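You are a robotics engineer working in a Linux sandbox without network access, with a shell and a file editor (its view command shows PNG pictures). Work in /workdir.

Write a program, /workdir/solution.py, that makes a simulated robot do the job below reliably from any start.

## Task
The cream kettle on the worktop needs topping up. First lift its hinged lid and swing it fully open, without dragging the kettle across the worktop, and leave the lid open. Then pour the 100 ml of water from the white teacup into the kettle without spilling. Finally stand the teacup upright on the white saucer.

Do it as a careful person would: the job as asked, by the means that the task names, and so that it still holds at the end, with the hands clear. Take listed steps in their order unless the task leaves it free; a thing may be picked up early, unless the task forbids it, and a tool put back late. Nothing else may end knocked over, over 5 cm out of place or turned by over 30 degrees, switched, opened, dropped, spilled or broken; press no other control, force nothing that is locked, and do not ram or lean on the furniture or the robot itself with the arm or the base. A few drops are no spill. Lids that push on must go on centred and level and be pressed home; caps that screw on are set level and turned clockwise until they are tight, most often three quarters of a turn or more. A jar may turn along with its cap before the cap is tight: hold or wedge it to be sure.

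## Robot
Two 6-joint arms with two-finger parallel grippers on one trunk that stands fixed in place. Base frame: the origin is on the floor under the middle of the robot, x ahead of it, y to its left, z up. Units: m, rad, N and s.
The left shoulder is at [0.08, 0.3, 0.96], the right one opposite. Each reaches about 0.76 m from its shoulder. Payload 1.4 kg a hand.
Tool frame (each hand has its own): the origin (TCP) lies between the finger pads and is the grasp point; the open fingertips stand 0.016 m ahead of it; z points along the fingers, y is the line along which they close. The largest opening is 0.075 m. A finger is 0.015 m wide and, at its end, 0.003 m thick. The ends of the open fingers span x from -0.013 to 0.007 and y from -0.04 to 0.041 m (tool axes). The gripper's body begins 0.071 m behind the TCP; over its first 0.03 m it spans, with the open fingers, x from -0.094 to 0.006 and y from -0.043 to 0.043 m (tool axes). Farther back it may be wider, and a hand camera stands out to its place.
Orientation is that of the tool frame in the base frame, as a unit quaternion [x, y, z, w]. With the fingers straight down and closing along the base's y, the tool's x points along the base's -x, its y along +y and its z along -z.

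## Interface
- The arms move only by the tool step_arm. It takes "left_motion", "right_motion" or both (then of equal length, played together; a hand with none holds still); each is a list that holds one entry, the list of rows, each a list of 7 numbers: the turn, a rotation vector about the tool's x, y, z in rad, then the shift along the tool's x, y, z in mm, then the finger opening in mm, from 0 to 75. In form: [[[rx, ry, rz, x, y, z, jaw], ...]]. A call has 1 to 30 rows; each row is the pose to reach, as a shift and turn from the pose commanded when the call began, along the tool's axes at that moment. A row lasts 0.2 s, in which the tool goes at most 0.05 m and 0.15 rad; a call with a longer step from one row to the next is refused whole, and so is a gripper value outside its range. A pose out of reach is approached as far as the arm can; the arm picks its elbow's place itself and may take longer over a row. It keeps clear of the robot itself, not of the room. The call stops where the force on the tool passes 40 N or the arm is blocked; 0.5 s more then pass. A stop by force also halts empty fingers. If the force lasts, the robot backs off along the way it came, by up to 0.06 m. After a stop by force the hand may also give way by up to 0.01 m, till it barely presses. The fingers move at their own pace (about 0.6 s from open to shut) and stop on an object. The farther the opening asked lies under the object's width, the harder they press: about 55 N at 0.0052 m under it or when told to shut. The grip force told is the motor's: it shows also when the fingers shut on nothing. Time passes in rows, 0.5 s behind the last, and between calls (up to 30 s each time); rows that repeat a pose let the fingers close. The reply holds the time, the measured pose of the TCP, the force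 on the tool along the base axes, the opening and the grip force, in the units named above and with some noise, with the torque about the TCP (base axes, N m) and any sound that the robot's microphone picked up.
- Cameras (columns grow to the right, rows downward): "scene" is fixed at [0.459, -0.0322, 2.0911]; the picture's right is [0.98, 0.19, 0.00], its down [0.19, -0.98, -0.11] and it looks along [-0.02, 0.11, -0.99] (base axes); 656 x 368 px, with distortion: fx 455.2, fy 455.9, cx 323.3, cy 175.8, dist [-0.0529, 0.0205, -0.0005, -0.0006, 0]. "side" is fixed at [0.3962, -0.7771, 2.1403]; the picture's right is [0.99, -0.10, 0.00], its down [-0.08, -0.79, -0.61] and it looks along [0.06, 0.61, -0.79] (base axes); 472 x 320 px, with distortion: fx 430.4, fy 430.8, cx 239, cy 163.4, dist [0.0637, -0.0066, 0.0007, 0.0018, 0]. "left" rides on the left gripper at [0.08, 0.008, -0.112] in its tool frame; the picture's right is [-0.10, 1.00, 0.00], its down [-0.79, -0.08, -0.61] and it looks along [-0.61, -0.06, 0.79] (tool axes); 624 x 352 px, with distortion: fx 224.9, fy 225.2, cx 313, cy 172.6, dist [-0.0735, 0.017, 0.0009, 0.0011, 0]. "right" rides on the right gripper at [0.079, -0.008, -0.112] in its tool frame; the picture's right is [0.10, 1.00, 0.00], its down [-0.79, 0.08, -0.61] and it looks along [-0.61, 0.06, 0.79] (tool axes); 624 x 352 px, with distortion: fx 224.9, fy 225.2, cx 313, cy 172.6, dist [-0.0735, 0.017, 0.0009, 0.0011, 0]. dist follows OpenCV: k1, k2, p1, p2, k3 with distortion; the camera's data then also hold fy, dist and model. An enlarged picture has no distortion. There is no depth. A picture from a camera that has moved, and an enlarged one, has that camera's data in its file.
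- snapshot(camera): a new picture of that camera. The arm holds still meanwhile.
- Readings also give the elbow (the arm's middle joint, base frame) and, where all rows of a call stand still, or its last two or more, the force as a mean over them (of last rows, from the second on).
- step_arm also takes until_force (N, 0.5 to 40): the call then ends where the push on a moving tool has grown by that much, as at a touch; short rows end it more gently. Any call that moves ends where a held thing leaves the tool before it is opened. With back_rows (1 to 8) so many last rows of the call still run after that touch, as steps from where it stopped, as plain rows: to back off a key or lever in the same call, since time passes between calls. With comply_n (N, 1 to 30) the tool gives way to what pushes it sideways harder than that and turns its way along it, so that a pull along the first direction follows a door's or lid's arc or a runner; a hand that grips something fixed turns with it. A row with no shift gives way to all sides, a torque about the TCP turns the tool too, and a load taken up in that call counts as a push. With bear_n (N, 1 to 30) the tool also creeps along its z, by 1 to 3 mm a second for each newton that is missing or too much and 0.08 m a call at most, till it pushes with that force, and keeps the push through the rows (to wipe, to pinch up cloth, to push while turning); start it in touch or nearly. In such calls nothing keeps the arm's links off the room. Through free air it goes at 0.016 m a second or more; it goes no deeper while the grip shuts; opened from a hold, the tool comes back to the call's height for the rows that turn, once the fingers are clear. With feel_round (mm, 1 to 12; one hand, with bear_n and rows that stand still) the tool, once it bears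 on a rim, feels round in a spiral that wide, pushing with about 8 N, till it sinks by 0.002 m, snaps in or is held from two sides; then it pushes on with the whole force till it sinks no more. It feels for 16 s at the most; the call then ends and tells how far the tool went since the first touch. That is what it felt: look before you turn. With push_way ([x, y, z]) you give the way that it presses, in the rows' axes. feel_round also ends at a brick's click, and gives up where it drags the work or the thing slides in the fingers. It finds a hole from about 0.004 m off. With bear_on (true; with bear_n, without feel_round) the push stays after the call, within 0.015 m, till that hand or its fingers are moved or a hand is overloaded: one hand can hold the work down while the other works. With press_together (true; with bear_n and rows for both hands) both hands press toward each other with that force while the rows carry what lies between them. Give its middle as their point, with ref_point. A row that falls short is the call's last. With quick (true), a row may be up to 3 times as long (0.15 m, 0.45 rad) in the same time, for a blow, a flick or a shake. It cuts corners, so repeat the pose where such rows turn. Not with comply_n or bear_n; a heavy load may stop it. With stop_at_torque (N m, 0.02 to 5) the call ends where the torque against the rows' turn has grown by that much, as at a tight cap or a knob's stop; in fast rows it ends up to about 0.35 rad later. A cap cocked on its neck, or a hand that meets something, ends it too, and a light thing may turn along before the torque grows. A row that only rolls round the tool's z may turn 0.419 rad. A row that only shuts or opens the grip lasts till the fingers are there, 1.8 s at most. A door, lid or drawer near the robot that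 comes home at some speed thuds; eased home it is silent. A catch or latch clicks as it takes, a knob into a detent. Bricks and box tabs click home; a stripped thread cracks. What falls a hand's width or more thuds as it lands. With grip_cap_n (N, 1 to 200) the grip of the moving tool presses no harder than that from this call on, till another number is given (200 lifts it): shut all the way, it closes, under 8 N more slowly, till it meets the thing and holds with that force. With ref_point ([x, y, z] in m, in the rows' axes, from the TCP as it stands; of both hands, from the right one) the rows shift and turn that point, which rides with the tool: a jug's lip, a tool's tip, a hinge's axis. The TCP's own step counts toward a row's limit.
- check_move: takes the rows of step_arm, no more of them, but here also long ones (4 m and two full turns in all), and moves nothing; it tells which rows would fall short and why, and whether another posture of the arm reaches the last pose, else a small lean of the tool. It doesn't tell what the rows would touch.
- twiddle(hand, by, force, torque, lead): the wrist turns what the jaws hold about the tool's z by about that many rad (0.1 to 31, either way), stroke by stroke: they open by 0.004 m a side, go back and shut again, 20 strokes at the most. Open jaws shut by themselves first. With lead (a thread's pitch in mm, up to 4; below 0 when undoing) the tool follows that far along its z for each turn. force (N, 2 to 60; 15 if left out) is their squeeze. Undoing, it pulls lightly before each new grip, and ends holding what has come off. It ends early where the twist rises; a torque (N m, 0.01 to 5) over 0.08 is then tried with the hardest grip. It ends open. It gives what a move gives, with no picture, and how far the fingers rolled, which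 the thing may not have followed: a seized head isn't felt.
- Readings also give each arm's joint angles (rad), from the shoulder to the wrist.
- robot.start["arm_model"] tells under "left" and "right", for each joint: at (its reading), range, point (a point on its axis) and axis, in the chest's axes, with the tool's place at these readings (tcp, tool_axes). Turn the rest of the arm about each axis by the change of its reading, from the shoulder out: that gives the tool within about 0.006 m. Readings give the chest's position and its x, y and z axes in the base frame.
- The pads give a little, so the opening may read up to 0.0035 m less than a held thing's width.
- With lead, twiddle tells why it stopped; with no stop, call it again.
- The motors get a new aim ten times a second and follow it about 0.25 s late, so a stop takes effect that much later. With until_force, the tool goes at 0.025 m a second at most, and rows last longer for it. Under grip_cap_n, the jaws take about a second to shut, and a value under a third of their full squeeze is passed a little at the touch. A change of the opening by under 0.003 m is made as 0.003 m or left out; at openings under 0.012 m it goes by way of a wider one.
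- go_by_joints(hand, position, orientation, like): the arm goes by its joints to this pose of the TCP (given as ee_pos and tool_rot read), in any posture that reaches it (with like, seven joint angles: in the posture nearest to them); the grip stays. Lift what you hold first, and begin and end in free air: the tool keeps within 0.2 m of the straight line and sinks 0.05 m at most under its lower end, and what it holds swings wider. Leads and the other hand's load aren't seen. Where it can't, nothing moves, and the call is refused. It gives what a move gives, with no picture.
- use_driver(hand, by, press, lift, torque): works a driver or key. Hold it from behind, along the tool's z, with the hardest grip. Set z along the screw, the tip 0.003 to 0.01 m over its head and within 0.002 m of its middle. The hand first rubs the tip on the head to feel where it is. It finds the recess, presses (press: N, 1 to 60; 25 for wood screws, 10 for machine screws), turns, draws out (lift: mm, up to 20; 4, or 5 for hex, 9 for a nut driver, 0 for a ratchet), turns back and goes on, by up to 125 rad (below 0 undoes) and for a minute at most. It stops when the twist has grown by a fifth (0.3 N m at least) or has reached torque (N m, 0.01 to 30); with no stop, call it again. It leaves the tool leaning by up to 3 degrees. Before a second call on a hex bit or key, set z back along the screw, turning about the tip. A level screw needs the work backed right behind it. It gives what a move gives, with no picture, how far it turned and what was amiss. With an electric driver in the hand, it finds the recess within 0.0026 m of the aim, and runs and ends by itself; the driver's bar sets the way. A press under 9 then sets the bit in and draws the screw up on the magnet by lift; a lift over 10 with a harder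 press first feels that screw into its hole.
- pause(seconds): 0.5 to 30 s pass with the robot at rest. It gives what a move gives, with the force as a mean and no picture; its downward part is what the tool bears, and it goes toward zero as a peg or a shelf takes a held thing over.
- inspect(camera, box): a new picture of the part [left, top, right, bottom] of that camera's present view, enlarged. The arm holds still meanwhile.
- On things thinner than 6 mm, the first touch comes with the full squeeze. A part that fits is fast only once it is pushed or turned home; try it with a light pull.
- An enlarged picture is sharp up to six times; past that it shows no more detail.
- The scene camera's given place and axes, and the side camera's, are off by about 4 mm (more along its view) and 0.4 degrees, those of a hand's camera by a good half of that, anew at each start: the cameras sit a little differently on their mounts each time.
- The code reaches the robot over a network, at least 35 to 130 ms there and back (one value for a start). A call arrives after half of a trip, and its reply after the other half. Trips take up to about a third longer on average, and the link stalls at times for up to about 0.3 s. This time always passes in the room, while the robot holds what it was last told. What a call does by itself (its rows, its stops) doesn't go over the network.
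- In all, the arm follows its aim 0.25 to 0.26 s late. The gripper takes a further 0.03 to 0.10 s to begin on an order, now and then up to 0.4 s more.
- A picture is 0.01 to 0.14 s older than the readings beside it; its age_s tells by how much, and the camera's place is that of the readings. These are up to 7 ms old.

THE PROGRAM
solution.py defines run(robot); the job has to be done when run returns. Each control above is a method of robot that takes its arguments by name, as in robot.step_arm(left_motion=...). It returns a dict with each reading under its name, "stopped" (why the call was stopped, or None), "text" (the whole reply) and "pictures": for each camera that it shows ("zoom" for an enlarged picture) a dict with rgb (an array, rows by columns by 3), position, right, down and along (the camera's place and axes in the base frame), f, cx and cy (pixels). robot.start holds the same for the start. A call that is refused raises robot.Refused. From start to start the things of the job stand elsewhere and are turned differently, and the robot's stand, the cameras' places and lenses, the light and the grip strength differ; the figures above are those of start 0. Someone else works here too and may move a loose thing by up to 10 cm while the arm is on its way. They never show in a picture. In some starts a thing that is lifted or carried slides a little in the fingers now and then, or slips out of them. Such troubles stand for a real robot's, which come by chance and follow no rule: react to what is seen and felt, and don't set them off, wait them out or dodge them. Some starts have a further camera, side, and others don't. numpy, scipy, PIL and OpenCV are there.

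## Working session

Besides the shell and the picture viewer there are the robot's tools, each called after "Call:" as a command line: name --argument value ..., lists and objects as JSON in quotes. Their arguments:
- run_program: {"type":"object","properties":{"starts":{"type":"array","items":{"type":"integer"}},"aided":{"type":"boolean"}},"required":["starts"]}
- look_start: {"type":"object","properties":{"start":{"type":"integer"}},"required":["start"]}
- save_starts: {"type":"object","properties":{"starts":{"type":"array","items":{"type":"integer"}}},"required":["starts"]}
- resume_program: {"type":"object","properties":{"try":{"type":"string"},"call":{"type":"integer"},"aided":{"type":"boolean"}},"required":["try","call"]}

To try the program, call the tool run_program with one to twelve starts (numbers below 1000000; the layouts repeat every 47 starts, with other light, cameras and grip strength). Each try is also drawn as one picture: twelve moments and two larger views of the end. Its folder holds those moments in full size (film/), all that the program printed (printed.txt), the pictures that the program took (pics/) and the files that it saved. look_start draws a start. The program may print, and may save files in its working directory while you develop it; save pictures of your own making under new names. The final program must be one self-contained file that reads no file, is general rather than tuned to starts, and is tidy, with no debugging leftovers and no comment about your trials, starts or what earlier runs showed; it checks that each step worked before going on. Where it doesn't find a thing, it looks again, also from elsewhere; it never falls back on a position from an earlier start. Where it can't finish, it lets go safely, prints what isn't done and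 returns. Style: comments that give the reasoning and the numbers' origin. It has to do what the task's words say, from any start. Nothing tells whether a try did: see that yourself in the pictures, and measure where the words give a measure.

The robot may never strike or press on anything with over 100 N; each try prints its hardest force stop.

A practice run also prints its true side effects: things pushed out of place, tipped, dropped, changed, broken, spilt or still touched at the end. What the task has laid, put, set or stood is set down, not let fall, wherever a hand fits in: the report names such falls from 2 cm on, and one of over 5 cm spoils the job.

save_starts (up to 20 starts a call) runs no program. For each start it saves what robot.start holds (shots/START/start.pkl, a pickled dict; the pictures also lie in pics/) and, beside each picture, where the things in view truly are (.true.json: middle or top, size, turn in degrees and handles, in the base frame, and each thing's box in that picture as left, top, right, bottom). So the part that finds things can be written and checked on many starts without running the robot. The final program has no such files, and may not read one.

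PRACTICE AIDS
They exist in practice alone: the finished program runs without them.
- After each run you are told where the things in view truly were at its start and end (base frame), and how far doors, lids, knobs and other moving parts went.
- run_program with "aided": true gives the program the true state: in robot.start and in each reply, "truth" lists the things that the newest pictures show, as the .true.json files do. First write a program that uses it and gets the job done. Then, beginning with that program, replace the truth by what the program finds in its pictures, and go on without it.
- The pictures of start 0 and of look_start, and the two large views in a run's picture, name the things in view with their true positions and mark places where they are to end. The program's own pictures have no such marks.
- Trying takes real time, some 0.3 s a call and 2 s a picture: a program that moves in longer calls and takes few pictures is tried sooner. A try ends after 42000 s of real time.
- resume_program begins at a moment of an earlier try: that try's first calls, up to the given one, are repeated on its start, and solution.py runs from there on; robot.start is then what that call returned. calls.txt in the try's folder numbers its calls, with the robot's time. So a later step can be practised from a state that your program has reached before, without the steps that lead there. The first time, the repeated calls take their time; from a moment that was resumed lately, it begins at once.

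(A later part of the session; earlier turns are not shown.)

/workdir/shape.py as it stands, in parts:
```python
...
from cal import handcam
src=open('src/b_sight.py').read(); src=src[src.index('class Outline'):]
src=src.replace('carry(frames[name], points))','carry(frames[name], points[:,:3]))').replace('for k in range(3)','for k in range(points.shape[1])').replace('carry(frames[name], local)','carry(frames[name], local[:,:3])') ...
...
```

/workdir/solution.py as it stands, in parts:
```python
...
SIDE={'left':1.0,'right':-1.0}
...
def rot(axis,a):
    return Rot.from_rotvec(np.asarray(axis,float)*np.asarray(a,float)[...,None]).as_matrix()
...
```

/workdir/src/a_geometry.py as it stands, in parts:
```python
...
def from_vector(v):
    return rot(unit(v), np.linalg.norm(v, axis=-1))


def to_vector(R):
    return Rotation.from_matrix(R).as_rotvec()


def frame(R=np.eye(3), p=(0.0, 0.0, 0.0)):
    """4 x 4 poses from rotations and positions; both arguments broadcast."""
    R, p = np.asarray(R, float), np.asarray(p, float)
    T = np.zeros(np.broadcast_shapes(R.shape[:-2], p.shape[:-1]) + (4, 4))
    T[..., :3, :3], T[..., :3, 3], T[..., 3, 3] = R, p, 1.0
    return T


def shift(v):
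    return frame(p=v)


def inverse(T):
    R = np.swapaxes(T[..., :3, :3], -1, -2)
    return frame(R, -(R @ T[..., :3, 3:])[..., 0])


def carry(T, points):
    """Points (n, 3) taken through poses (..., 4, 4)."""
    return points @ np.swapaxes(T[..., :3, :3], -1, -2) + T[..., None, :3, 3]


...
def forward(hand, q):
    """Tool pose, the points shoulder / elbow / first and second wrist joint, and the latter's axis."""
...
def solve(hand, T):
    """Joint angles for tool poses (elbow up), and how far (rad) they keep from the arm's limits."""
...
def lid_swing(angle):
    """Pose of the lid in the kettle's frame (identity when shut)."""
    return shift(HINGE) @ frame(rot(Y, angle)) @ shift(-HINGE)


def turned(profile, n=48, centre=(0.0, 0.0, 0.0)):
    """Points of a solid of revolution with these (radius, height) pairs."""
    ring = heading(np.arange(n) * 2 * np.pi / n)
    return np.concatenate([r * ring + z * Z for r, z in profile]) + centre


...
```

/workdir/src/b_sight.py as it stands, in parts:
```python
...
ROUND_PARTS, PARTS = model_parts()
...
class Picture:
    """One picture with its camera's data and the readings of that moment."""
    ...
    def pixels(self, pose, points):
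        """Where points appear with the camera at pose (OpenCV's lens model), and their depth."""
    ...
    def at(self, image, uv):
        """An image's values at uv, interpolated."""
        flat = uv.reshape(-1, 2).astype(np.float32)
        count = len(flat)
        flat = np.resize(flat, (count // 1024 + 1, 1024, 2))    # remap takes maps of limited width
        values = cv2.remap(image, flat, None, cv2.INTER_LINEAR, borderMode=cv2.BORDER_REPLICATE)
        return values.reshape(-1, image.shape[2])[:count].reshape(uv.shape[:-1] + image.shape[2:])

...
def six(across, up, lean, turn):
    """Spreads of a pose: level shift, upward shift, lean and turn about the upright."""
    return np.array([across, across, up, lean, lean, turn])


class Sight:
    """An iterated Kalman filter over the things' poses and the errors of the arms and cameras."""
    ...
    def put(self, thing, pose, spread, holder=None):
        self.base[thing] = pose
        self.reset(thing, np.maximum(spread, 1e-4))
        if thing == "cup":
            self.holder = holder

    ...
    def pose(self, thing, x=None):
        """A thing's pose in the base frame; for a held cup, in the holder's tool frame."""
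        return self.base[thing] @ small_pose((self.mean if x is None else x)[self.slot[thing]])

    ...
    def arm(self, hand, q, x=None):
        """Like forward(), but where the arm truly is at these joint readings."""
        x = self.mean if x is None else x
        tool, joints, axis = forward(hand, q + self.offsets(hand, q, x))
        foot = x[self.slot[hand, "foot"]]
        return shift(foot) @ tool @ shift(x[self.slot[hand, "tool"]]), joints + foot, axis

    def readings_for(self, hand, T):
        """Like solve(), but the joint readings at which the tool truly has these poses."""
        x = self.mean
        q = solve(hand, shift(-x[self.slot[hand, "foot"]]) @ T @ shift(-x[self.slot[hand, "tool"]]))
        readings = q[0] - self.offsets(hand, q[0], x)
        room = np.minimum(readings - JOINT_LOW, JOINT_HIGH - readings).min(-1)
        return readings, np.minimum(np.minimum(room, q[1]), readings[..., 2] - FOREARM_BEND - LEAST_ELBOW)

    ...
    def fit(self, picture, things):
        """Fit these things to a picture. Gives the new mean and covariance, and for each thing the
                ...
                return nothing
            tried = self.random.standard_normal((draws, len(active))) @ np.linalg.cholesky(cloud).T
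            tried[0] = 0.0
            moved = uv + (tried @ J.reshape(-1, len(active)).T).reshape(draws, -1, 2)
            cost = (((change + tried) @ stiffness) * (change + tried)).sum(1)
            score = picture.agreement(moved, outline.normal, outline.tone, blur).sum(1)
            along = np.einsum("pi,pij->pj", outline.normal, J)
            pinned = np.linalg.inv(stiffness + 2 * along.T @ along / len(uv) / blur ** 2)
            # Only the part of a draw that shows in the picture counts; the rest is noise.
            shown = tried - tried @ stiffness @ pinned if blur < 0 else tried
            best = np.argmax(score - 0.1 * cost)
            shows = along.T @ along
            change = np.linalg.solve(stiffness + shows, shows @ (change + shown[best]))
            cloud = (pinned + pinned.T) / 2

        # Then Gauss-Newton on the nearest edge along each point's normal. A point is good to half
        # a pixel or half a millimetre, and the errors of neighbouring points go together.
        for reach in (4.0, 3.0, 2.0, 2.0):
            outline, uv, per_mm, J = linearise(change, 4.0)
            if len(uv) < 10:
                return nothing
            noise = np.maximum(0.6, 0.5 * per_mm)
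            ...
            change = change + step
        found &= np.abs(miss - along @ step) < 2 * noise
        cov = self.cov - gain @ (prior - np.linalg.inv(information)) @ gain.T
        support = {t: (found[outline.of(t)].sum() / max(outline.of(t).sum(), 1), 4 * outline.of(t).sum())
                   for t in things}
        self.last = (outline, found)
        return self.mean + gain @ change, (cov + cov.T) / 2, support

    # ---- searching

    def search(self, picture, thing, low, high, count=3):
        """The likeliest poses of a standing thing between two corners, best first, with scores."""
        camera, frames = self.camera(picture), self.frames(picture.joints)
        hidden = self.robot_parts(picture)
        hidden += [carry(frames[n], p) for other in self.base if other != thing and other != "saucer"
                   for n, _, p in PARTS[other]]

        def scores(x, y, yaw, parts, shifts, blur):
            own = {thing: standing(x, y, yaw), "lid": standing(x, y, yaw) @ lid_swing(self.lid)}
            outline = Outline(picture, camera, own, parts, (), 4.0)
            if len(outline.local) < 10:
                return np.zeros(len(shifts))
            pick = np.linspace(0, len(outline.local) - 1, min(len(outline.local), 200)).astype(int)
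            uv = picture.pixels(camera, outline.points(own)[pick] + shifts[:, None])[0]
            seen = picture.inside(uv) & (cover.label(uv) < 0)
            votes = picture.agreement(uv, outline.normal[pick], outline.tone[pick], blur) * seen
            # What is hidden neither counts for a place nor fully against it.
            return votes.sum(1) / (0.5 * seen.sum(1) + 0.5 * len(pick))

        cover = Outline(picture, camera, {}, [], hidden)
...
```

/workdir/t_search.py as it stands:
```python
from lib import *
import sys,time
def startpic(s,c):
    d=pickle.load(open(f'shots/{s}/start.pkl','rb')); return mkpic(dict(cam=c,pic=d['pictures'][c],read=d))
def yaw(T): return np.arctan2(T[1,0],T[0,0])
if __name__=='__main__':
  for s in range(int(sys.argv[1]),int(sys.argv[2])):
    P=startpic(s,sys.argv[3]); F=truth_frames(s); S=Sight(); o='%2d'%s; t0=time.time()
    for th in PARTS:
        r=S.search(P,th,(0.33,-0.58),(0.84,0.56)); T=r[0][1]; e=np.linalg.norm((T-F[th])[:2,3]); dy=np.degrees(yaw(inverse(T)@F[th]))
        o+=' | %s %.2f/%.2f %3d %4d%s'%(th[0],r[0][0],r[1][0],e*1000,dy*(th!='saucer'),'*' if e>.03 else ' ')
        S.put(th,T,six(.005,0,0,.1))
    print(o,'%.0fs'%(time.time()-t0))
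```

```bash
cd /workdir; python3 - <<'E'
b=open('src/b_sight.py').read()
b=b.replace('''            # Only the part of a draw that shows in the picture counts; the rest is noise.
            shown = tried - tried @ stiffness @ pinned if blur < 0 else tried
            best = np.argmax(score - 0.1 * cost)
            shows = along.T @ along
            change = np.linalg.solve(stiffness + shows, shows @ (change + shown[best]))
''','''            # Only the part of the best draw that shows in the picture is kept; the rest is chance.
            shows = along.T @ along
            change = np.linalg.solve(stiffness + shows, shows @ (change + tried[np.argmax(score - 0.1 * cost)]))
''')
b=b.replace('''    # ---- searching
''','''    # ---- searching

    def water(self, picture, places):
        """How much greener (Lab units) than its rim the inside of a cup at these places looks:
        3 to 6 with water in it, about 0 without. It needs a view from well above."""
        camera = self.camera(picture)
        inside, rim = (picture.at(picture.lab, picture.pixels(camera, places[:, None] + turned([ring], 12))[0])
                       for ring in ((0.012, 0.045), (CUP_R, CUP_TOP)))
        return np.median(rim[..., 1], 1) - np.median(inside[..., 1], 1)
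''')
b=b.replace('def search(self, picture, thing, low, high, count=3):','def search(self, picture, thing, low, high, count=3, full=False):')
b=b.replace('''            return votes.sum(1) / (0.5 * seen.sum(1) + 0.5 * len(pick))
''','''            share = votes.sum(1) / (0.5 * seen.sum(1) + 0.5 * len(pick))
            if full and picture.camera not in SIDE:
                share *= np.clip(self.water(picture, shifts + [x, y, WORKTOP]) / 2.0, 0.4, 1.0)
            return share
''')
open('src/b_sight.py','w').write(b)
E
sed -i 's/r=S.search(P,th,(0.33,-0.58),(0.84,0.56))/r=S.search(P,th,(0.33,-0.58),(0.84,0.56),full=th=="cup")/' t_search.py
cat > src/c_room.py <<'E'


# ---------------------------------------------------------------------------- clearances

def hand_balls(jaw):
    """The hand as balls (x, y, z, radius) in its tool frame; the fingers' balls come first."""
    fingers = []
    for z, back, thick in ((0.0145, -0.008, 0.003), (0.005, -0.019, 0.006), (-0.008, -0.032, 0.010),
                           (-0.026, -0.05, 0.015), (-0.043, -0.075, 0.021), (-0.055, -0.094, 0.025)):
        r = thick / 2
        for x in np.linspace(back + r, 0.006 - r, 3 if z > -0.03 else 4):
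            fingers += [(x, s * (jaw / 2 + r), z, r) for s in (1, -1)]
    rail = [(x, y, -0.074, 0.014) for x in (-0.082, -0.044, -0.006) for y in (-0.032, 0.0, 0.032)]
    motors = [(-0.044, 0, z, 0.033) for z in (-0.1, -0.135, -0.166)] + [(-0.08, 0, -0.097, 0.018)]
    camera = [(0.087, 0, -0.12, 0.019)] + [(x, 0, -0.12, 0.009) for x in (0.0, 0.02, 0.04, 0.06)]
    return np.array(fingers + rail + motors + camera)


def cup_balls():
    """The cup as balls (x, y, z, radius) in its own frame."""
    wall = turned([(r - 0.003, np.clip(z, 0.003, CUP_TOP - 0.003)) for r, z in CUP_PROFILE[::2] + CUP_PROFILE[-1:]], 14)
    return np.r_[np.c_[wall, np.full(len(wall), 0.003)], np.c_[CUP_HANDLE, np.full(len(CUP_HANDLE), 0.006)]]


CUP_BALLS = cup_balls()


def arm_balls(joints, axis):
    """Centres and radii of balls that cover the links, from what forward() gives."""
    mix = np.array([[0.5, 0.5, 0, 0], [0, 1, 0, 0], [0, 0.75, 0.25, 0], [0, 0.5, 0.5, 0], [0, 0.25, 0.75, 0],
                    [0, 0, 1, 0], [0, 0, 0, 1]])
    centres = mix @ joints
    centres[..., -1, :] += 0.05 * axis      # the last wrist motor stands out along its axis
    return centres, np.array([0.045, 0.06, 0.06, 0.052, 0.045, 0.046, 0.04])


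def to_bars(points, corners):
    """Distance from points to a chain of straight bars."""
    distance = np.inf
    for a, b in zip(corners, corners[1:]):
        share = np.clip((points - a) @ (b - a) / ((b - a) @ (b - a)), 0, 1)
        distance = np.minimum(distance, np.linalg.norm(points - a - share[..., None] * (b - a), axis=-1))
    return distance


def to_corner(a, b):
    """Distance to the region where both a and b are negative."""
    return np.hypot(np.maximum(a, 0), np.maximum(b, 0)) + np.minimum(np.maximum(a, b), 0)


def to_kettle(p):
    r, z = np.hypot(p[..., 0], p[..., 1]), p[..., 2]
    wall = np.interp(z, [0.03, KETTLE_TOP], [KETTLE_FOOT_R, KETTLE_TOP_R])
    spout = to_corner(to_bars(p, np.array([[-0.045, 0, 0.16], [-0.066, 0, 0.197]])) - 0.018, z - SPOUT_TIP[2])
    return np.minimum.reduce([to_corner(r - wall, z - KETTLE_TOP), spout,
                              to_bars(p, KETTLE_HANDLE[[0, 1, 3, 4, 6, 7]]) - KETTLE_HANDLE_R - 0.002,
                              to_bars(p, np.array([SWITCH * [0.6, 0.6, 1], SWITCH])) - 0.025])


def to_lid(p):
    r = np.hypot(p[..., 0], p[..., 1])
    top = np.interp(r, *np.array(LID_PROFILE[:0:-1]).T)
    return to_corner(np.maximum(r - LID_R, LID_FRONT - p[..., 0]), np.maximum(p[..., 2] - top, KETTLE_TOP - p[..., 2]))


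def to_knob(p):
    p = p - KNOB
    return to_corner(np.hypot(p[..., 0], p[..., 1]) - KNOB_R, np.abs(p[..., 2] + 0.005) - KNOB_HALF - 0.005)


def to_cup(p):
    wall = np.interp(p[..., 2], *np.array(CUP_PROFILE).T[::-1])
    return to_corner(np.hypot(p[..., 0], p[..., 1]) - wall, np.maximum(p[..., 2] - CUP_TOP, -p[..., 2]))


def to_cup_handle(p):
    return to_bars(p, CUP_HANDLE[[0, 1, 2, 3, 5]]) - CUP_HANDLE_HALF_WIDTH


def to_saucer(p):
    return to_corner(np.hypot(p[..., 0], p[..., 1]) - SAUCER_R, p[..., 2] - SAUCER_TOP)


class Room:
    """What one arm has to keep clear of: the fittings, the things where they stand, the other arm."""

    # The fittings were measured in the fixed cameras' pictures, from the worktop's front edge:
    # the wall cupboard's handles begin 0.25 m behind it at a height of 1.45 m, bottles stand from
    # 0.46 m behind it, the coffee machine from 0.23 m behind it and well right of the saucer.
    LOW_THINGS = 0.025      # the kettle's base and the like lie flatter than this

    def __init__(self, sight, hand, edge, other_joints, lid=None):
        self.sight, self.hand, self.edge = sight, hand, edge
        other = "left" if hand == "right" else "right"
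        tool, joints, _ = sight.arm(other, other_joints)
        self.other = np.r_[joints, carry(tool, np.array([[-0.02, 0, -0.03], [0.05, 0, -0.12]]))]
        self.poses = {thing: sight.pose(thing) for thing in sight.base if thing != "cup" or not sight.holder}
        self.lid = sight.lid if lid is None else lid

    def distance(self, points, skip=(), lid=None):
        """Distance from points (..., n, 3) to the nearest obstacle not named in skip."""
        x, y, z = np.moveaxis(points, -1, 0)
        found = [to_corner(self.edge + 0.24 - x, 1.445 - z), self.edge + 0.46 - x,
                 to_bars(points, self.other) - 0.075, np.hypot(x, y) - 0.07]
        if "worktop" not in skip:
            found.append(z - WORKTOP - self.LOW_THINGS)
        local = {thing: carry(inverse(pose), points) for thing, pose in self.poses.items()}
        if "kettle" in local:
            on_lid = carry(inverse(lid_swing(self.lid if lid is None else lid)), local["kettle"])
            found += [measure(p) for name, measure, p in (("kettle", to_kettle, local["kettle"]), ("lid", to_lid, on_lid),
                                                          ("knob", to_knob, on_lid)) if name not in skip]
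        if "cup" in local:
            found += [measure(local["cup"]) for name, measure in (("cup", to_cup), ("cup handle", to_cup_handle))
                      if name not in skip]
        if "saucer" in local:
            found.append(to_corner(self.edge + 0.22 - x, np.maximum(y - self.poses["saucer"][1, 3] + 0.19, z - 1.2)))
            if "saucer" not in skip:
                found.append(to_saucer(local["saucer"]))
        return np.minimum.reduce(found)

    def clearance(self, q, jaw, touching=(), cup=None, resting=(), lid=None):
        """Least clearance of the arm at joint readings q (..., 6). The fingers may be at the things
        named in touching. cup is a held cup's pose in the tool frame; it may be at those in resting."""
        tool, joints, axis = self.sight.arm(self.hand, q)
        balls = hand_balls(jaw)
        fingers = np.abs(balls[:, 1]) >= jaw / 2 + balls[:, 3] - 1e-9
        fingers &= balls[:, 2] > -0.05
        centres, radii = arm_balls(joints, axis)
        groups = [(carry(tool, balls[fingers, :3]), balls[fingers, 3], touching),
                  (np.concatenate([carry(tool, balls[~fingers, :3]), centres], -2), np.r_[balls[~fingers, 3], radii], ())]
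        if cup is not None:
            groups.append((carry(tool @ cup, CUP_BALLS[:, :3]), CUP_BALLS[:, 3], resting))
        least = np.minimum.reduce([(self.distance(p, skip, lid) - r).min(-1) for p, r, skip in groups])
        # The camera on its stalk can reach the arm's own links when the wrist is folded.
        lens = carry(tool, np.array([[0.087, 0, -0.12]]))
        return np.minimum(least, (np.linalg.norm(centres[..., :6, :] - lens, axis=-1) - radii[:6]).min(-1) - 0.01)


def between(a, b, count):
    """Poses on the straight way from a to b."""
    share = np.linspace(0, 1, count)[:, None]
    turn = to_vector(b[:3, :3] @ a[:3, :3].T)
    return frame(from_vector(share * turn) @ a[:3, :3], a[:3, 3] + share * (b[:3, 3] - a[:3, 3]))


def gap(a, b):
    """Distance and angle between poses."""
    cosine = ((a[..., :3, :3] * b[..., :3, :3]).sum((-1, -2)) - 1) / 2
    return np.linalg.norm(a[..., :3, 3] - b[..., :3, 3], axis=-1), np.arccos(np.clip(cosine, -1, 1))


def find_route(start, goal, stations, leg, length):
    """The first clear way straight, by one station or by two; leg gives joint paths or None."""
    direct = leg(start, goal)
    if direct is not None:
        return direct
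    outs, ins = [], []
    for station in sorted(stations, key=lambda s: length(start, s) + length(s, goal))[:120]:
        first, last = leg(start, station), leg(station, goal)
        if first is not None and last is not None:
            return np.r_[first, last]
        outs += [(station, first)] * (first is not None)
        ins += [(station, last)] * (last is not None)
    pairs = sorted(((a, b) for a in outs[:15] for b in ins[:15]), key=lambda pair: length(pair[0][0], pair[1][0]))
    for (a, first), (b, last) in pairs:
        middle = leg(a, b)
        if middle is not None:
            return np.r_[first, middle, last]
    return None


TRAVEL_GAP = 0.025      # kept on the way: about twice the worst error of tracking and calibration
JOINT_ROOM = 0.04       # kept to the joints' ends, for corrections


def gaps_hold(clear, wanted):
    """Whether a path keeps the wanted clearance; from and to tighter ends it may build up slowly."""
    steps = np.arange(len(clear)) * 0.0015
    needed = np.minimum(wanted, np.minimum(clear[0] + steps, clear[-1] + steps[::-1]) - 0.004)
    return bool((clear >= needed).all())


def free_route(room, start, goal, jaw, wanted=TRAVEL_GAP):
    """Joint path of an empty hand."""
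    def leg(a, b):
        path = np.linspace(a, b, int(np.abs((b - a) * [2.5, 2.5, 2, 1, 1, 0.6]).max() / 0.06) + 3)
        return path if gaps_hold(room.clearance(path, jaw), wanted) else None

    random = np.random.default_rng(1)
    stations = start + random.uniform(0, 1, (600, 1)) * (goal - start)
    stations += random.normal(0, 1, (600, 6)) * [0.3, 0.4, 0.35, 0.4, 0.3, 0.3] - [0, 0.2, 0, 0, 0, 0]
    stations = np.clip(stations, JOINT_LOW + [0, 0.6, 0.6, 0, 0, 0] + 0.15, JOINT_HIGH - [0, 0, 0.4, 0, 0, 0] - 0.15)
    stations = stations[room.clearance(stations, jaw) > wanted + 0.01]
    return find_route(start, goal, stations, leg, lambda a, b: np.linalg.norm((b - a) * [2, 2, 1.5, 1, 1, 0.6]))


def cup_route(room, grip, start, goal, wanted=TRAVEL_GAP):
    """Joint path that carries the cup between two upright poses and keeps it upright."""
    def joints(cups):
        q, space = room.sight.readings_for(room.hand, cups @ inverse(grip))
        return q, space, room.clearance(q, CUP_WALL, cup=grip)

    def leg(a, b):
        distance, angle = gap(a, b)
        q, space, clear = joints(between(a, b, int(max(distance / 0.015, angle / 0.08)) + 3))
        fine = space.min() >= min(JOINT_ROOM, space[0], space[-1]) and np.abs(np.diff(q, axis=0)).max() < 0.35
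        return q if fine and gaps_hold(clear, wanted) else None

    random = np.random.default_rng(1)
    line = between(start, goal, 800)
    stations = frame(rot(Z, random.normal(0, 0.4, 800)) @ line[:, :3, :3],
                     line[:, :3, 3] + random.normal(0, 1, (800, 3)) * [0.08, 0.08, 0.07] + [-0.03, 0, 0.05])
    _, space, clear = joints(stations)
    return find_route(start, goal, stations[(space > 0.1) & (clear > wanted + 0.005)], leg,
                      lambda a, b: np.dot(gap(a, b), [1, 0.1]))
E
cat > src/e_rig.py <<'E'


# ---------------------------------------------------------------------------- the robot

class Setback(Exception):
    """A step didn't work; the message says why."""


class Rig:
    """The robot's calls, in terms of joint paths, true poses and pictures."""

    def __init__(self, robot):
        self.robot, self.reading, self.sight = robot, robot.start, Sight()
        self.jaw = {hand: JAW_OPEN for hand in SIDE}
        self.fixed_cameras = [c for c in ("scene", "side") if c in robot.start["pictures"]]

    def joints(self, hand):
        return np.delete(np.array(self.reading[hand + "_joint angles"], float), 2)

    def tool(self, hand):
        return self.sight.arm(hand, self.joints(hand))[0]

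    def width(self, hand):
        return self.reading[hand + "_width"]

    def note(self, reply):
        if "left_joint angles" in reply and "right_joint angles" in reply:
            self.reading = reply
        return reply

    def wrap(self, camera, data):
        return Picture(camera, data, {h: self.joints(h) for h in SIDE}, {h: self.width(h) for h in SIDE})

    def snapshot(self, camera):
        return self.wrap(camera, self.note(self.robot.snapshot(camera=camera))["pictures"][camera])

    def close_up(self, camera, point, radius):
        """A fixed camera's enlarged picture of a ball round point; None if that's out of its view."""
        whole = self.wrap(camera, self.robot.start["pictures"][camera])
        uv, depth = whole.pixels(self.sight.camera(whole), np.asarray(point)[None])
        half = radius * whole.focal[0] / depth[0]
        if not whole.inside(uv[0], 0):
            return None
        box = np.r_[np.maximum(uv[0] - half, 0), np.minimum(uv[0] + half, whole.size)]
        reply = self.note(self.robot.inspect(camera=camera, box=[int(round(v)) for v in box]))
        return self.wrap(camera, reply["pictures"]["zoom"])

    def send(self, hand, poses, origin, **options):
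        """Rows count from the last command, so taking them from the measured pose (origin) keeps
        whatever lead the command needs against sag and friction."""
        steps = inverse(origin) @ poses
        rows = np.c_[to_vector(steps[:, :3, :3]), 1000 * steps[:, :3, 3], np.full(len(steps), 1000 * self.jaw[hand])]
        return self.note(self.robot.step_arm(**{hand + "_motion": [rows.tolist()]}, **options))["stopped"]

    def follow(self, hand, path, speed=0.2, spin=0.6, **options):
        """Run along a joint path from where the arm is, easing in and out. Gives why it stopped, if so."""
        path = np.r_[self.joints(hand)[None], np.atleast_2d(path)]
        poses = forward(hand, path)[0]
        distance, angle = gap(poses[:-1], poses[1:])
        clock = np.r_[0, np.cumsum(np.maximum(distance / speed, angle / spin) + 1e-6)]
        # Rows last 0.2 s; the pace rises over the first three of a call and falls over its last three.
        calls = int(clock[-1] / 0.2 / 26) + 1
        count = int(np.ceil(clock[-1] / calls / 0.2)) + 3
        pace = np.minimum(np.minimum(np.arange(1, count + 1), np.arange(count, 0, -1)), 4.0)
        origin = poses[0]
        for call in range(calls):
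            times = (call + np.cumsum(pace) / pace.sum()) * clock[-1] / calls
            rows = forward(hand, np.stack([np.interp(times, clock, joint) for joint in path.T], -1))[0]
            stopped = self.send(hand, rows, origin, **options)
            if stopped:
                return stopped
            origin = rows[-1]
        return None

    def glide(self, hand, poses, **how):
        """Follow true tool poses, or go straight to a single one."""
        if poses.ndim == 2:
            poses = between(self.tool(hand), poses, 12)[1:]
        q, space = self.sight.readings_for(hand, poses)
        if space.min() < -0.15:
            raise Setback("the %s arm can't reach that far" % hand)
        return self.follow(hand, q, **how)

    def settle(self, hand, pose, within=0.0015, tries=3):
        """Friction leaves the tool some millimetres short; ask for the rest until it is there."""
        for _ in range(tries):
            distance, angle = gap(self.tool(hand), pose)
            if distance < within and angle < deg(1.5):
                break
            self.glide(hand, pose, speed=0.05)

    def set_jaw(self, hand, jaw, force=200, rows=5):
        self.jaw[hand] = jaw
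        self.send(hand, np.tile(np.eye(4), (rows, 1, 1)), np.eye(4), grip_cap_n=force)
E
cat > dev/tail.py <<'E'


import pickle
LOG=[]
_wrap=Rig.wrap
def _w(self,camera,data):
    P=_wrap(self,camera,data)
    if not any(data is d for d in self.robot.start['pictures'].values()):
        LOG.append(dict(cam=camera,pic=data,tag='',truth=self.reading.get('truth'),read={k:v for k,v in self.reading.items() if k not in('pictures','truth','text','arm_model')})); P.entry=LOG[-1]
    return P
Rig.wrap=_w
def save(): pickle.dump(LOG,open('log.pkl','wb'))
E
cat > dev/ex3.py <<'E'
def run(robot):
  try:
    G=Rig(robot); S=G.sight
    park={h:solve(h,frame(aim(0.9*SIDE[h],0.8,0),[0.25,0.55*SIDE[h],1.12]))[0] for h in SIDE}
    for h in SIDE:
        G.glide(h,shift([-.02,0,.1])@G.tool(h)); G.follow(h,np.linspace(G.joints(h),park[h],20))
    P=G.snapshot('scene'); print(list(G.reading)[:8])
    for th in PARTS:
        S.put(th,S.search(P,th,(0.33,-0.58),(0.84,0.56),full=th=='cup')[0][1],six(.01,0,0,.1))
    def look(P,things):
        m,c,sup=S.fit(P,things); S.mean,S.cov=m,c; print(P.camera,{k:(round(float(v[0]),2),int(v[1])) for k,v in sup.items()},'K',np.round(S.pose('kettle')[:3,3],4),'lid %.1f'%np.degrees(S.lid))
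    def tr(tag):
        G.snapshot('scene'); T={t['name']:t for t in G.reading['truth']}; print(tag,'lid',T['kettle lid']['now'],'pivot',T['kettle lid']['pivot'],T['kettle']['yaw'],T['kettle']['tilt'],'w',G.width(h),G.reading[h+'_finger_force'],G.reading[h+'_contact_force'])
    look(G.close_up('scene',S.pose('kettle')[:3,3]+.1*Z,.16),['kettle'])
    h='right'; room=Room(S,h,0.43,G.joints('left'))
    def go(T):
        q,sp=S.readings_for(h,T); path=free_route(room,G.joints(h),q,G.jaw[h]); print('space %.2f'%sp,len(path)); G.follow(h,path)
    for T in (frame(aim(0.7,0.6,0),[.40,-.15,1.1]),frame(aim(0.5,0.9,0.9),[.45,-.03,1.15])):
        go(T); look(G.snapshot(h),['kettle','saucer','cup'])
    def grip(): return frame(aim(deg(35)-np.arctan2(S.pose('kettle')[1,0],S.pose('kettle')[0,0]),deg(65),0),KNOB)@shift([0.001,0,-0.005])
    g=grip(); G.set_jaw(h,0.05)
    go(S.pose('kettle')@g@shift([0,0,-.06])); look(G.snapshot(h),['kettle'])
    G.glide(h,S.pose('kettle')@g@shift([0,0,-.025]),speed=.06); look(G.snapshot(h),['kettle'])
    G.glide(h,S.pose('kettle')@g,speed=.04); G.settle(h,S.pose('kettle')@g); look(G.snapshot(h),['kettle'])
    G.set_jaw(h,0.0,10,8); tr('grip'); G.snapshot(h)
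    K=S.pose('kettle'); g=inverse(K)@G.tool(h); a0=0
    for a in (10,20,35):
        print(G.glide(h,K@lid_swing(deg(np.linspace(a0,a,6)[1:]))@g,speed=.03,spin=.3)); a0=a; tr(a)
    G.snapshot(h); G.set_jaw(h,0.05); tr('released'); G.note(robot.pause(seconds=5)); tr('later'); G.snapshot(h)
    G.set_jaw(h,0.0,10,8); tr('grip')
    for a in (50,65,75,82,86):
        T=K@lid_swing(deg(np.linspace(a0,a,6)[1:]))@g; print(S.readings_for(h,T)[1].min(),G.glide(h,T,speed=.03,spin=.3)); a0=a; tr(a)
    G.snapshot(h); G.set_jaw(h,0.05); tr('released'); G.glide(h,G.tool(h)@shift([0,0,-.08])); tr('away'); G.snapshot(h)
    G.close_up('side',K[:3,3]+.2*Z,.14); G.close_up('scene',K[:3,3]+.2*Z,.14)
  finally: save()
E
cat src/[a-y]_*.py dev/tail.py dev/ex3.py > solution.py
```

```text
(no output)
```

Call:
run_program --starts '[0]' --aided true

```text
start 0: the program crashed; ended at 27 s after 13 calls; force stops 0; side effects: none; picture: runs/007_start0/film.png
truly, at the start (base frame, m): kettle lid middle [0.602, 0.137, 1.109], turned to -0.0 degrees (shut 0.0, open 82.0); teacup middle [0.55, 0.339, 0.941], turned -11.0 degrees; kettle middle [0.61, 0.11, 1.008], turned -71.0 degrees; saucer middle [0.567, -0.174, 0.92], turned 169.0 degrees; dishwasher power button middle [0.45, 0.27, 0.771], slid to -0.0 (shut 0.0, open 0.002); dishwasher program dial middle [0.441, 0.21, 0.777], turned to 0.0 degrees (shut 0.0, open 240.0); dishwasher start button middle [0.45, -0.07, 0.771], slid to -0.0 (shut 0.0, open 0.002); kettle switch middle [0.527, 0.056, 0.932], turned to -0.0 degrees (shut 0.0, open 14.0); top right waiters' station drawer middle [0.676, -0.372, 0.788], slid to 0.0 (shut 0.0, open 0.475); second right waiters' station drawer middle [0.676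, -0.372, 0.642], slid to 0.0 (shut 0.0, open 0.475)
truly, at the end (base frame, m): kettle lid middle [0.602, 0.137, 1.109], turned to -0.0 degrees (shut 0.0, open 82.0); teacup middle [0.55, 0.339, 0.941], turned -11.0 degrees; kettle middle [0.61, 0.11, 1.008], turned -71.0 degrees; saucer middle [0.567, -0.174, 0.92], turned 169.0 degrees; kettle switch middle [0.527, 0.056, 0.932], turned to -0.0 degrees (shut 0.0, open 14.0); dishwasher program dial middle [0.441, 0.21, 0.777], turned to 0.0 degrees (shut 0.0, open 240.0); dishwasher power button middle [0.45, 0.27, 0.771], slid to -0.0 (shut 0.0, open 0.002); dishwasher start button middle [0.45, -0.07, 0.771], slid to -0.0 (shut 0.0, open 0.002)
truly, parts that move: kettle lid turns from 0 (shut) to 82 (open) degrees: -0 at the start, -0 to -0 on the way, -0 at the end; dishwasher power button slides from 0 (shut) to 2 (open) mm: -0 at the start, -0 to -0 on the way, -0 at the end; dishwasher program dial turns from 0 (shut) to 240 (open) degrees: 0 at the start, 0 to 0 on the way, 0 at the end; dishwasher start button slides from 0 (shut) to 2 (open) mm: -0 at the start, -0 to -0 on the way, -0 at the end; kettle switch turns from 0 (shut) to 14 (open) degrees: -0 at the start, -0 to -0 on the way, -0 at the end; top right waiters' station drawer slides from 0 (shut) to 475 (open) mm: 0 at the start, 0 to 0 on the way, 0 at the end; second right waiters' station drawer slides from 0 (shut) to 475 (open) mm: 0 at the start, 0 to 0 on the way, 0 at the end
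['stopped', 'text', 'time', 'left_ee_pos', 'left_tool_rot', 'left_contact_force', 'left_ft_torque', 'left_width']
scene {'kettle': (0.72, 1076)} K [0.6044 0.1403 0.91  ] lid -0.0
space 0.36 57
right {'kettle': (0.84, 508), 'saucer': (0.91, 304), 'cup': (0.59, 68)} K [0.6046 0.1415 0.91  ] lid -0.0
space 0.69 14
right {'kettle': (0.82, 712), 'saucer': (0.96, 332), 'cup': (0.0, 0)} K [0.6042 0.1416 0.91  ] lid -0.0
space -0.45 35
right {'kettle': (0.81, 760)} K [0.6047 0.1419 0.91  ] lid 0.0
Traceback (most recent call last):
  File "solution.py", line 951, in run
    G.glide(h,S.pose('kettle')@g@shift([0,0,-.025]),speed=.06); look(G.snapshot(h),['kettle'])
    ~~~~~~~^^^^^^^^^^^^^^^^^^^^^^^^^^^^^^^^^^^^^^^^^^^^^^^^^^^
  File "solution.py", line 903, in glide
    raise Setback("the %s arm can't reach that far" % hand)
<run_path>.Setback: the right arm can't reach that far
```

```bash
cd /workdir && ls -la . src dev runs && cat src/a_geometry.py
```

```text
.:
total 124
drwxr-xr-x  8 agent agent  4096 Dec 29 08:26 .
drwxr-xr-x 22 root  root   4096 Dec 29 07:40 ..
-rw-r--r--  1 agent agent  2505 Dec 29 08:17 cal.py
drwxr-xr-x  2 agent agent  4096 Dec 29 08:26 dev
-rw-r--r--  1 agent agent  1925 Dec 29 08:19 errm.py
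-rw-r--r--  1 agent agent  1224 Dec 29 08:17 lib.py
-rw-r--r--  1 agent agent   665 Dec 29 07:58 mont.py
-rw-r--r--  1 agent agent  1253 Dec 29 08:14 ov.py
drwxr-xr-x  2 agent agent  4096 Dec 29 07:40 pics
drwxr-xr-x  7 agent agent  4096 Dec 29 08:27 runs
-rw-r--r--  1 agent agent  5621 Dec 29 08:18 shape.py
drwxr-xr-x 62 agent agent  4096 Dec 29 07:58 shots
-rw-r--r--  1 agent agent   287 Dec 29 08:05 show.py
-rw-r--r--  1 agent agent 49072 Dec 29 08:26 solution.py
drwxr-xr-x  2 agent agent  4096 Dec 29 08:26 src
drwxr-xr-x  3 agent agent  4096 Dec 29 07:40 start0
-rw-r--r--  1 agent agent   726 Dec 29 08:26 t_search.py
-rw-r--r--  1 agent agent   791 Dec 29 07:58 tab.py
-rw-r--r--  1 agent agent   928 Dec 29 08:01 tri.py

dev:
total 28
drwxr-xr-x 2 agent agent 4096 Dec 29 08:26 .
drwxr-xr-x 8 agent agent 4096 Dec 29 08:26 ..
-rw-r--r-- 1 agent agent  981 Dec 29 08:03 ex1.py
-rw-r--r-- 1 agent agent 2733 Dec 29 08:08 ex2.py
-rw-r--r-- 1 agent agent 2567 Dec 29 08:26 ex3.py
-rw-r--r-- 1 agent agent 3453 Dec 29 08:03 kin.py
-rw-r--r-- 1 agent agent  439 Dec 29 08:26 tail.py

runs:
total 28
drwxr-xr-x 7 agent agent 4096 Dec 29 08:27 .
drwxr-xr-x 8 agent agent 4096 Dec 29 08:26 ..
drwxr-xr-x 4 agent agent 4096 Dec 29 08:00 004_start0
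drwxr-xr-x 4 agent agent 4096 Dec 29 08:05 005_start0
drwxr-xr-x 4 agent agent 4096 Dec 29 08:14 006_start1
drwxr-xr-x 4 agent agent 4096 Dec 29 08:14 006_start10
drwxr-xr-x 4 agent agent 4096 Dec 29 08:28 007_start0

src:
total 60
drwxr-xr-x 2 agent agent  4096 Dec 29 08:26 .
drwxr-xr-x 8 agent agent  4096 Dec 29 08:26 ..
-rw-r--r-- 1 agent agent  7277 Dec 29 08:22 a_geometry.py
-rw-r--r-- 1 agent agent 23424 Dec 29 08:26 b_sight.py
-rw-r--r-- 1 agent agent 10932 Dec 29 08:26 c_room.py
-rw-r--r-- 1 agent agent  4433 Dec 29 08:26 e_rig.py
"""Top up the kettle from the teacup, then stand the teacup on the saucer.

The joint readings put the hands several degrees from where they really are, so one estimate
(class Sight) holds the places of the things together with the errors of joints and cameras, and
every picture improves it. The reach is short for this job, so each grip is chosen by trying many
against the arm's kinematics and a model of the room. Units: m, rad, N, in the base frame.
"""
import cv2
import numpy as np
from scipy.spatial.transform import Rotation

X, Y, Z = np.eye(3)
deg = np.radians


# ---------------------------------------------------------------------------- geometry

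def unit(v):
    v = np.asarray(v, float)
    return v / np.maximum(np.linalg.norm(v, axis=-1, keepdims=True), 1e-12)


def rot(axis, angle):
    """Rotation matrices about unit axes; both arguments broadcast."""
    axis, angle = np.asarray(axis, float), np.asarray(angle, float)[..., None, None]
    k = np.cross(np.eye(3), axis[..., None, :])
    return np.eye(3) + np.sin(angle) * k + (1 - np.cos(angle)) * (k @ k)


def from_vector(v):
    return rot(unit(v), np.linalg.norm(v, axis=-1))


def to_vector(R):
    return Rotation.from_matrix(R).as_rotvec()


def frame(R=np.eye(3), p=(0.0, 0.0, 0.0)):
    """4 x 4 poses from rotations and positions; both arguments broadcast."""
    R, p = np.asarray(R, float), np.asarray(p, float)
    T = np.zeros(np.broadcast_shapes(R.shape[:-2], p.shape[:-1]) + (4, 4))
    T[..., :3, :3], T[..., :3, 3], T[..., 3, 3] = R, p, 1.0
    return T


def shift(v):
    return frame(p=v)


def inverse(T):
    R = np.swapaxes(T[..., :3, :3], -1, -2)
    return frame(R, -(R @ T[..., :3, 3:])[..., 0])


def carry(T, points):
    """Points (n, 3) taken through poses (..., 4, 4)."""
    return points @ np.swapaxes(T[..., :3, :3], -1, -2) + T[..., None, :3, 3]


def small_pose(six):
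    return frame(from_vector(six[3:]), six[:3])


def heading(angle):
    angle = np.asarray(angle, float)
    return np.stack([np.cos(angle), np.sin(angle), np.zeros_like(angle)], -1)


def aim(azimuth, tilt, roll):
    """Tool axes whose fingers lean by tilt from straight down toward azimuth."""
    return rot(Z, azimuth) @ rot(Y, np.pi - np.asarray(tilt)) @ rot(Z, roll)


def grid(*axes):
    return [a.ravel() for a in np.meshgrid(*axes, indexing="ij")]


# ---------------------------------------------------------------------------- the arms
# Lengths, the forearm's bend and the joint ranges are those of robot.start["arm_model"], without
# its third joint, which doesn't move. The right arm is the left one mirrored.

SIDE = {"left": 1.0, "right": -1.0}
ARM_FOOT = np.array([0.06, 0.3, 0.96])
SHOULDER_OUT, UPPER_ARM, FOREARM, WRIST_LINK, FOREARM_BEND = 0.02, 0.264, 0.2522, 0.0741, 0.2402
WRIST_TO_TCP = np.array([0.044, 0.0, 0.1663])
JOINT_LOW = np.array([-2.583, -1.536, 0.035, -1.536, 0.035, -2.059])
JOINT_HIGH = np.array([3.019, 2.059, 3.054, 1.536, 3.107, 2.059])
LEAST_ELBOW = 0.25      # a straighter elbow gains under 4 mm of reach and tracks badly
JAW_OPEN = 0.075


def forward(hand, q):
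    """Tool pose, the points shoulder / elbow / first and second wrist joint, and the latter's axis."""
    q, s = np.asarray(q, float), SIDE[hand]
    swing = rot(Z, -s * q[..., 0])
    out = swing[..., 0]

    def link(length, pitch):
        return length * (np.sin(pitch)[..., None] * out + np.cos(pitch)[..., None] * Z)

    pitch = q[..., 1] + q[..., 2] + q[..., 3]
    shoulder = ARM_FOOT * [1, s, 1] + SHOULDER_OUT * out
    elbow = shoulder + link(UPPER_ARM, q[..., 1])
    wrist1 = elbow + link(FOREARM, q[..., 1] + q[..., 2] - FOREARM_BEND)
    wrist2 = wrist1 + link(WRIST_LINK, pitch)
    R = swing @ rot(Y, pitch) @ rot(X, -s * (q[..., 4] - np.pi / 2)) @ rot(Z, -s * q[..., 5])
    return (frame(R, wrist2 + R @ WRIST_TO_TCP), np.stack([shoulder, elbow, wrist1, wrist2], -2),
            link(1.0, pitch - np.pi / 2))


def solve(hand, T):
    """Joint angles for tool poses (elbow up), and how far (rad) they keep from the arm's limits."""
    s, R = SIDE[hand], T[..., :3, :3]
    wrist = T[..., :3, 3] - R @ WRIST_TO_TCP - ARM_FOOT * [1, s, 1]
    azimuth = np.arctan2(wrist[..., 1], wrist[..., 0])
    M = rot(Z, -azimuth) @ R
    pitch = (np.arctan2(M[..., 0, 2], M[..., 2, 2]) + 0.8) % (2 * np.pi) - 0.8
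    out = np.hypot(wrist[..., 0], wrist[..., 1]) - SHOULDER_OUT - WRIST_LINK * np.sin(pitch)
    up = wrist[..., 2] - WRIST_LINK * np.cos(pitch)
    cosine = (out ** 2 + up ** 2 - UPPER_ARM ** 2 - FOREARM ** 2) / (2 * UPPER_ARM * FOREARM)
    bend = np.arccos(np.clip(cosine, -1, 1))
    lift = np.arctan2(out, up) - np.arctan2(FOREARM * np.sin(bend), UPPER_ARM + FOREARM * np.cos(bend))
    elbow = bend + FOREARM_BEND
    q = np.stack([-s * azimuth, lift, elbow, pitch - lift - elbow,
                  np.pi / 2 + s * np.arcsin(np.clip(M[..., 1, 2], -1, 1)),
                  -s * np.arctan2(M[..., 1, 0], M[..., 1, 1])], -1)
    room = np.minimum(q - JOINT_LOW, JOINT_HIGH - q).min(-1)
    return q, np.minimum(room, bend - LEAST_ELBOW - np.maximum(cosine - 1, 0))


# ---------------------------------------------------------------------------- the things
# Sizes were measured in enlarged pictures, to about 1 mm. Each thing's own frame stands on its
# axis at its foot, with x toward its handle.

WORKTOP = 0.91
KETTLE_FOOT_R, KETTLE_FOOT, KETTLE_TOP_R, KETTLE_TOP = 0.078, 0.0134, 0.059, 0.196
KETTLE_HANDLE = np.array([[0.063, 0, 0.177], [0.096, 0, 0.180], [0.113, 0, 0.173], [0.121, 0, 0.159],
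                          [0.127, 0, 0.072], [0.1235, 0, 0.0575], [0.112, 0, 0.046], [0.081, 0, 0.036]])
KETTLE_HANDLE_R = 0.0113
SPOUT_TIP = np.array([-0.082, 0.0, 0.197])
SWITCH_YAW = deg(-60)
SWITCH = 0.1125 * heading(SWITCH_YAW) + 0.021 * Z
HINGE = np.array([0.058, 0.0, 0.199])
LID_R, LID_FRONT = 0.059, -0.042        # the lid is round, but cut straight at the spout
LID_PROFILE = [(0.058, 0.1955), (LID_R, 0.1994), (0.052, 0.2024), (0.04, 0.2045), (0.022, 0.2063), (0.0, 0.207)]
LID_OPEN = deg(82)
KNOB, KNOB_R, KNOB_HALF = np.array([-0.015, 0.0, 0.221]), 0.0117, 0.0043
CUP_R, CUP_TOP, CUP_WALL = 0.0427, 0.062, 0.003
CUP_PROFILE = [(0.022, 0.0), (0.0277, 0.010), (0.0344, 0.019), (0.0392, 0.029), (0.0412, 0.043), (CUP_R, CUP_TOP)]
CUP_HANDLE = np.array([[0.044, 0, 0.053], [0.055, 0, 0.055], [0.064, 0, 0.046], [0.063, 0, 0.034],
                       [0.054, 0, 0.026], [0.035, 0, 0.018]])
CUP_HANDLE_R, CUP_HANDLE_HALF_WIDTH = 0.0035, 0.0056
SAUCER_R, SAUCER_TOP, WELL_R, WELL_FLOOR = 0.0747, 0.0185, 0.032, 0.009


def standing(x, y, yaw=0.0):
    return frame(rot(Z, yaw), [x, y, WORKTOP])


def lid_swing(angle):
    """Pose of the lid in the kettle's frame (identity when shut)."""
    return shift(HINGE) @ frame(rot(Y, angle)) @ shift(-HINGE)


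def turned(profile, n=48, centre=(0.0, 0.0, 0.0)):
    """Points of a solid of revolution with these (radius, height) pairs."""
    ring = heading(np.arange(n) * 2 * np.pi / n)
    return np.concatenate([r * ring + z * Z for r, z in profile]) + centre


def rod(a, b, radii):
    ball = turned([(np.cos(e), np.sin(e)) for e in deg([-90, -60, -30, 0, 30, 60, 90])], 12) * radii
    return np.concatenate([a + ball, b + ball])


def block(xs, ys, zs):
    return np.stack(grid(xs, ys, zs), -1)
```

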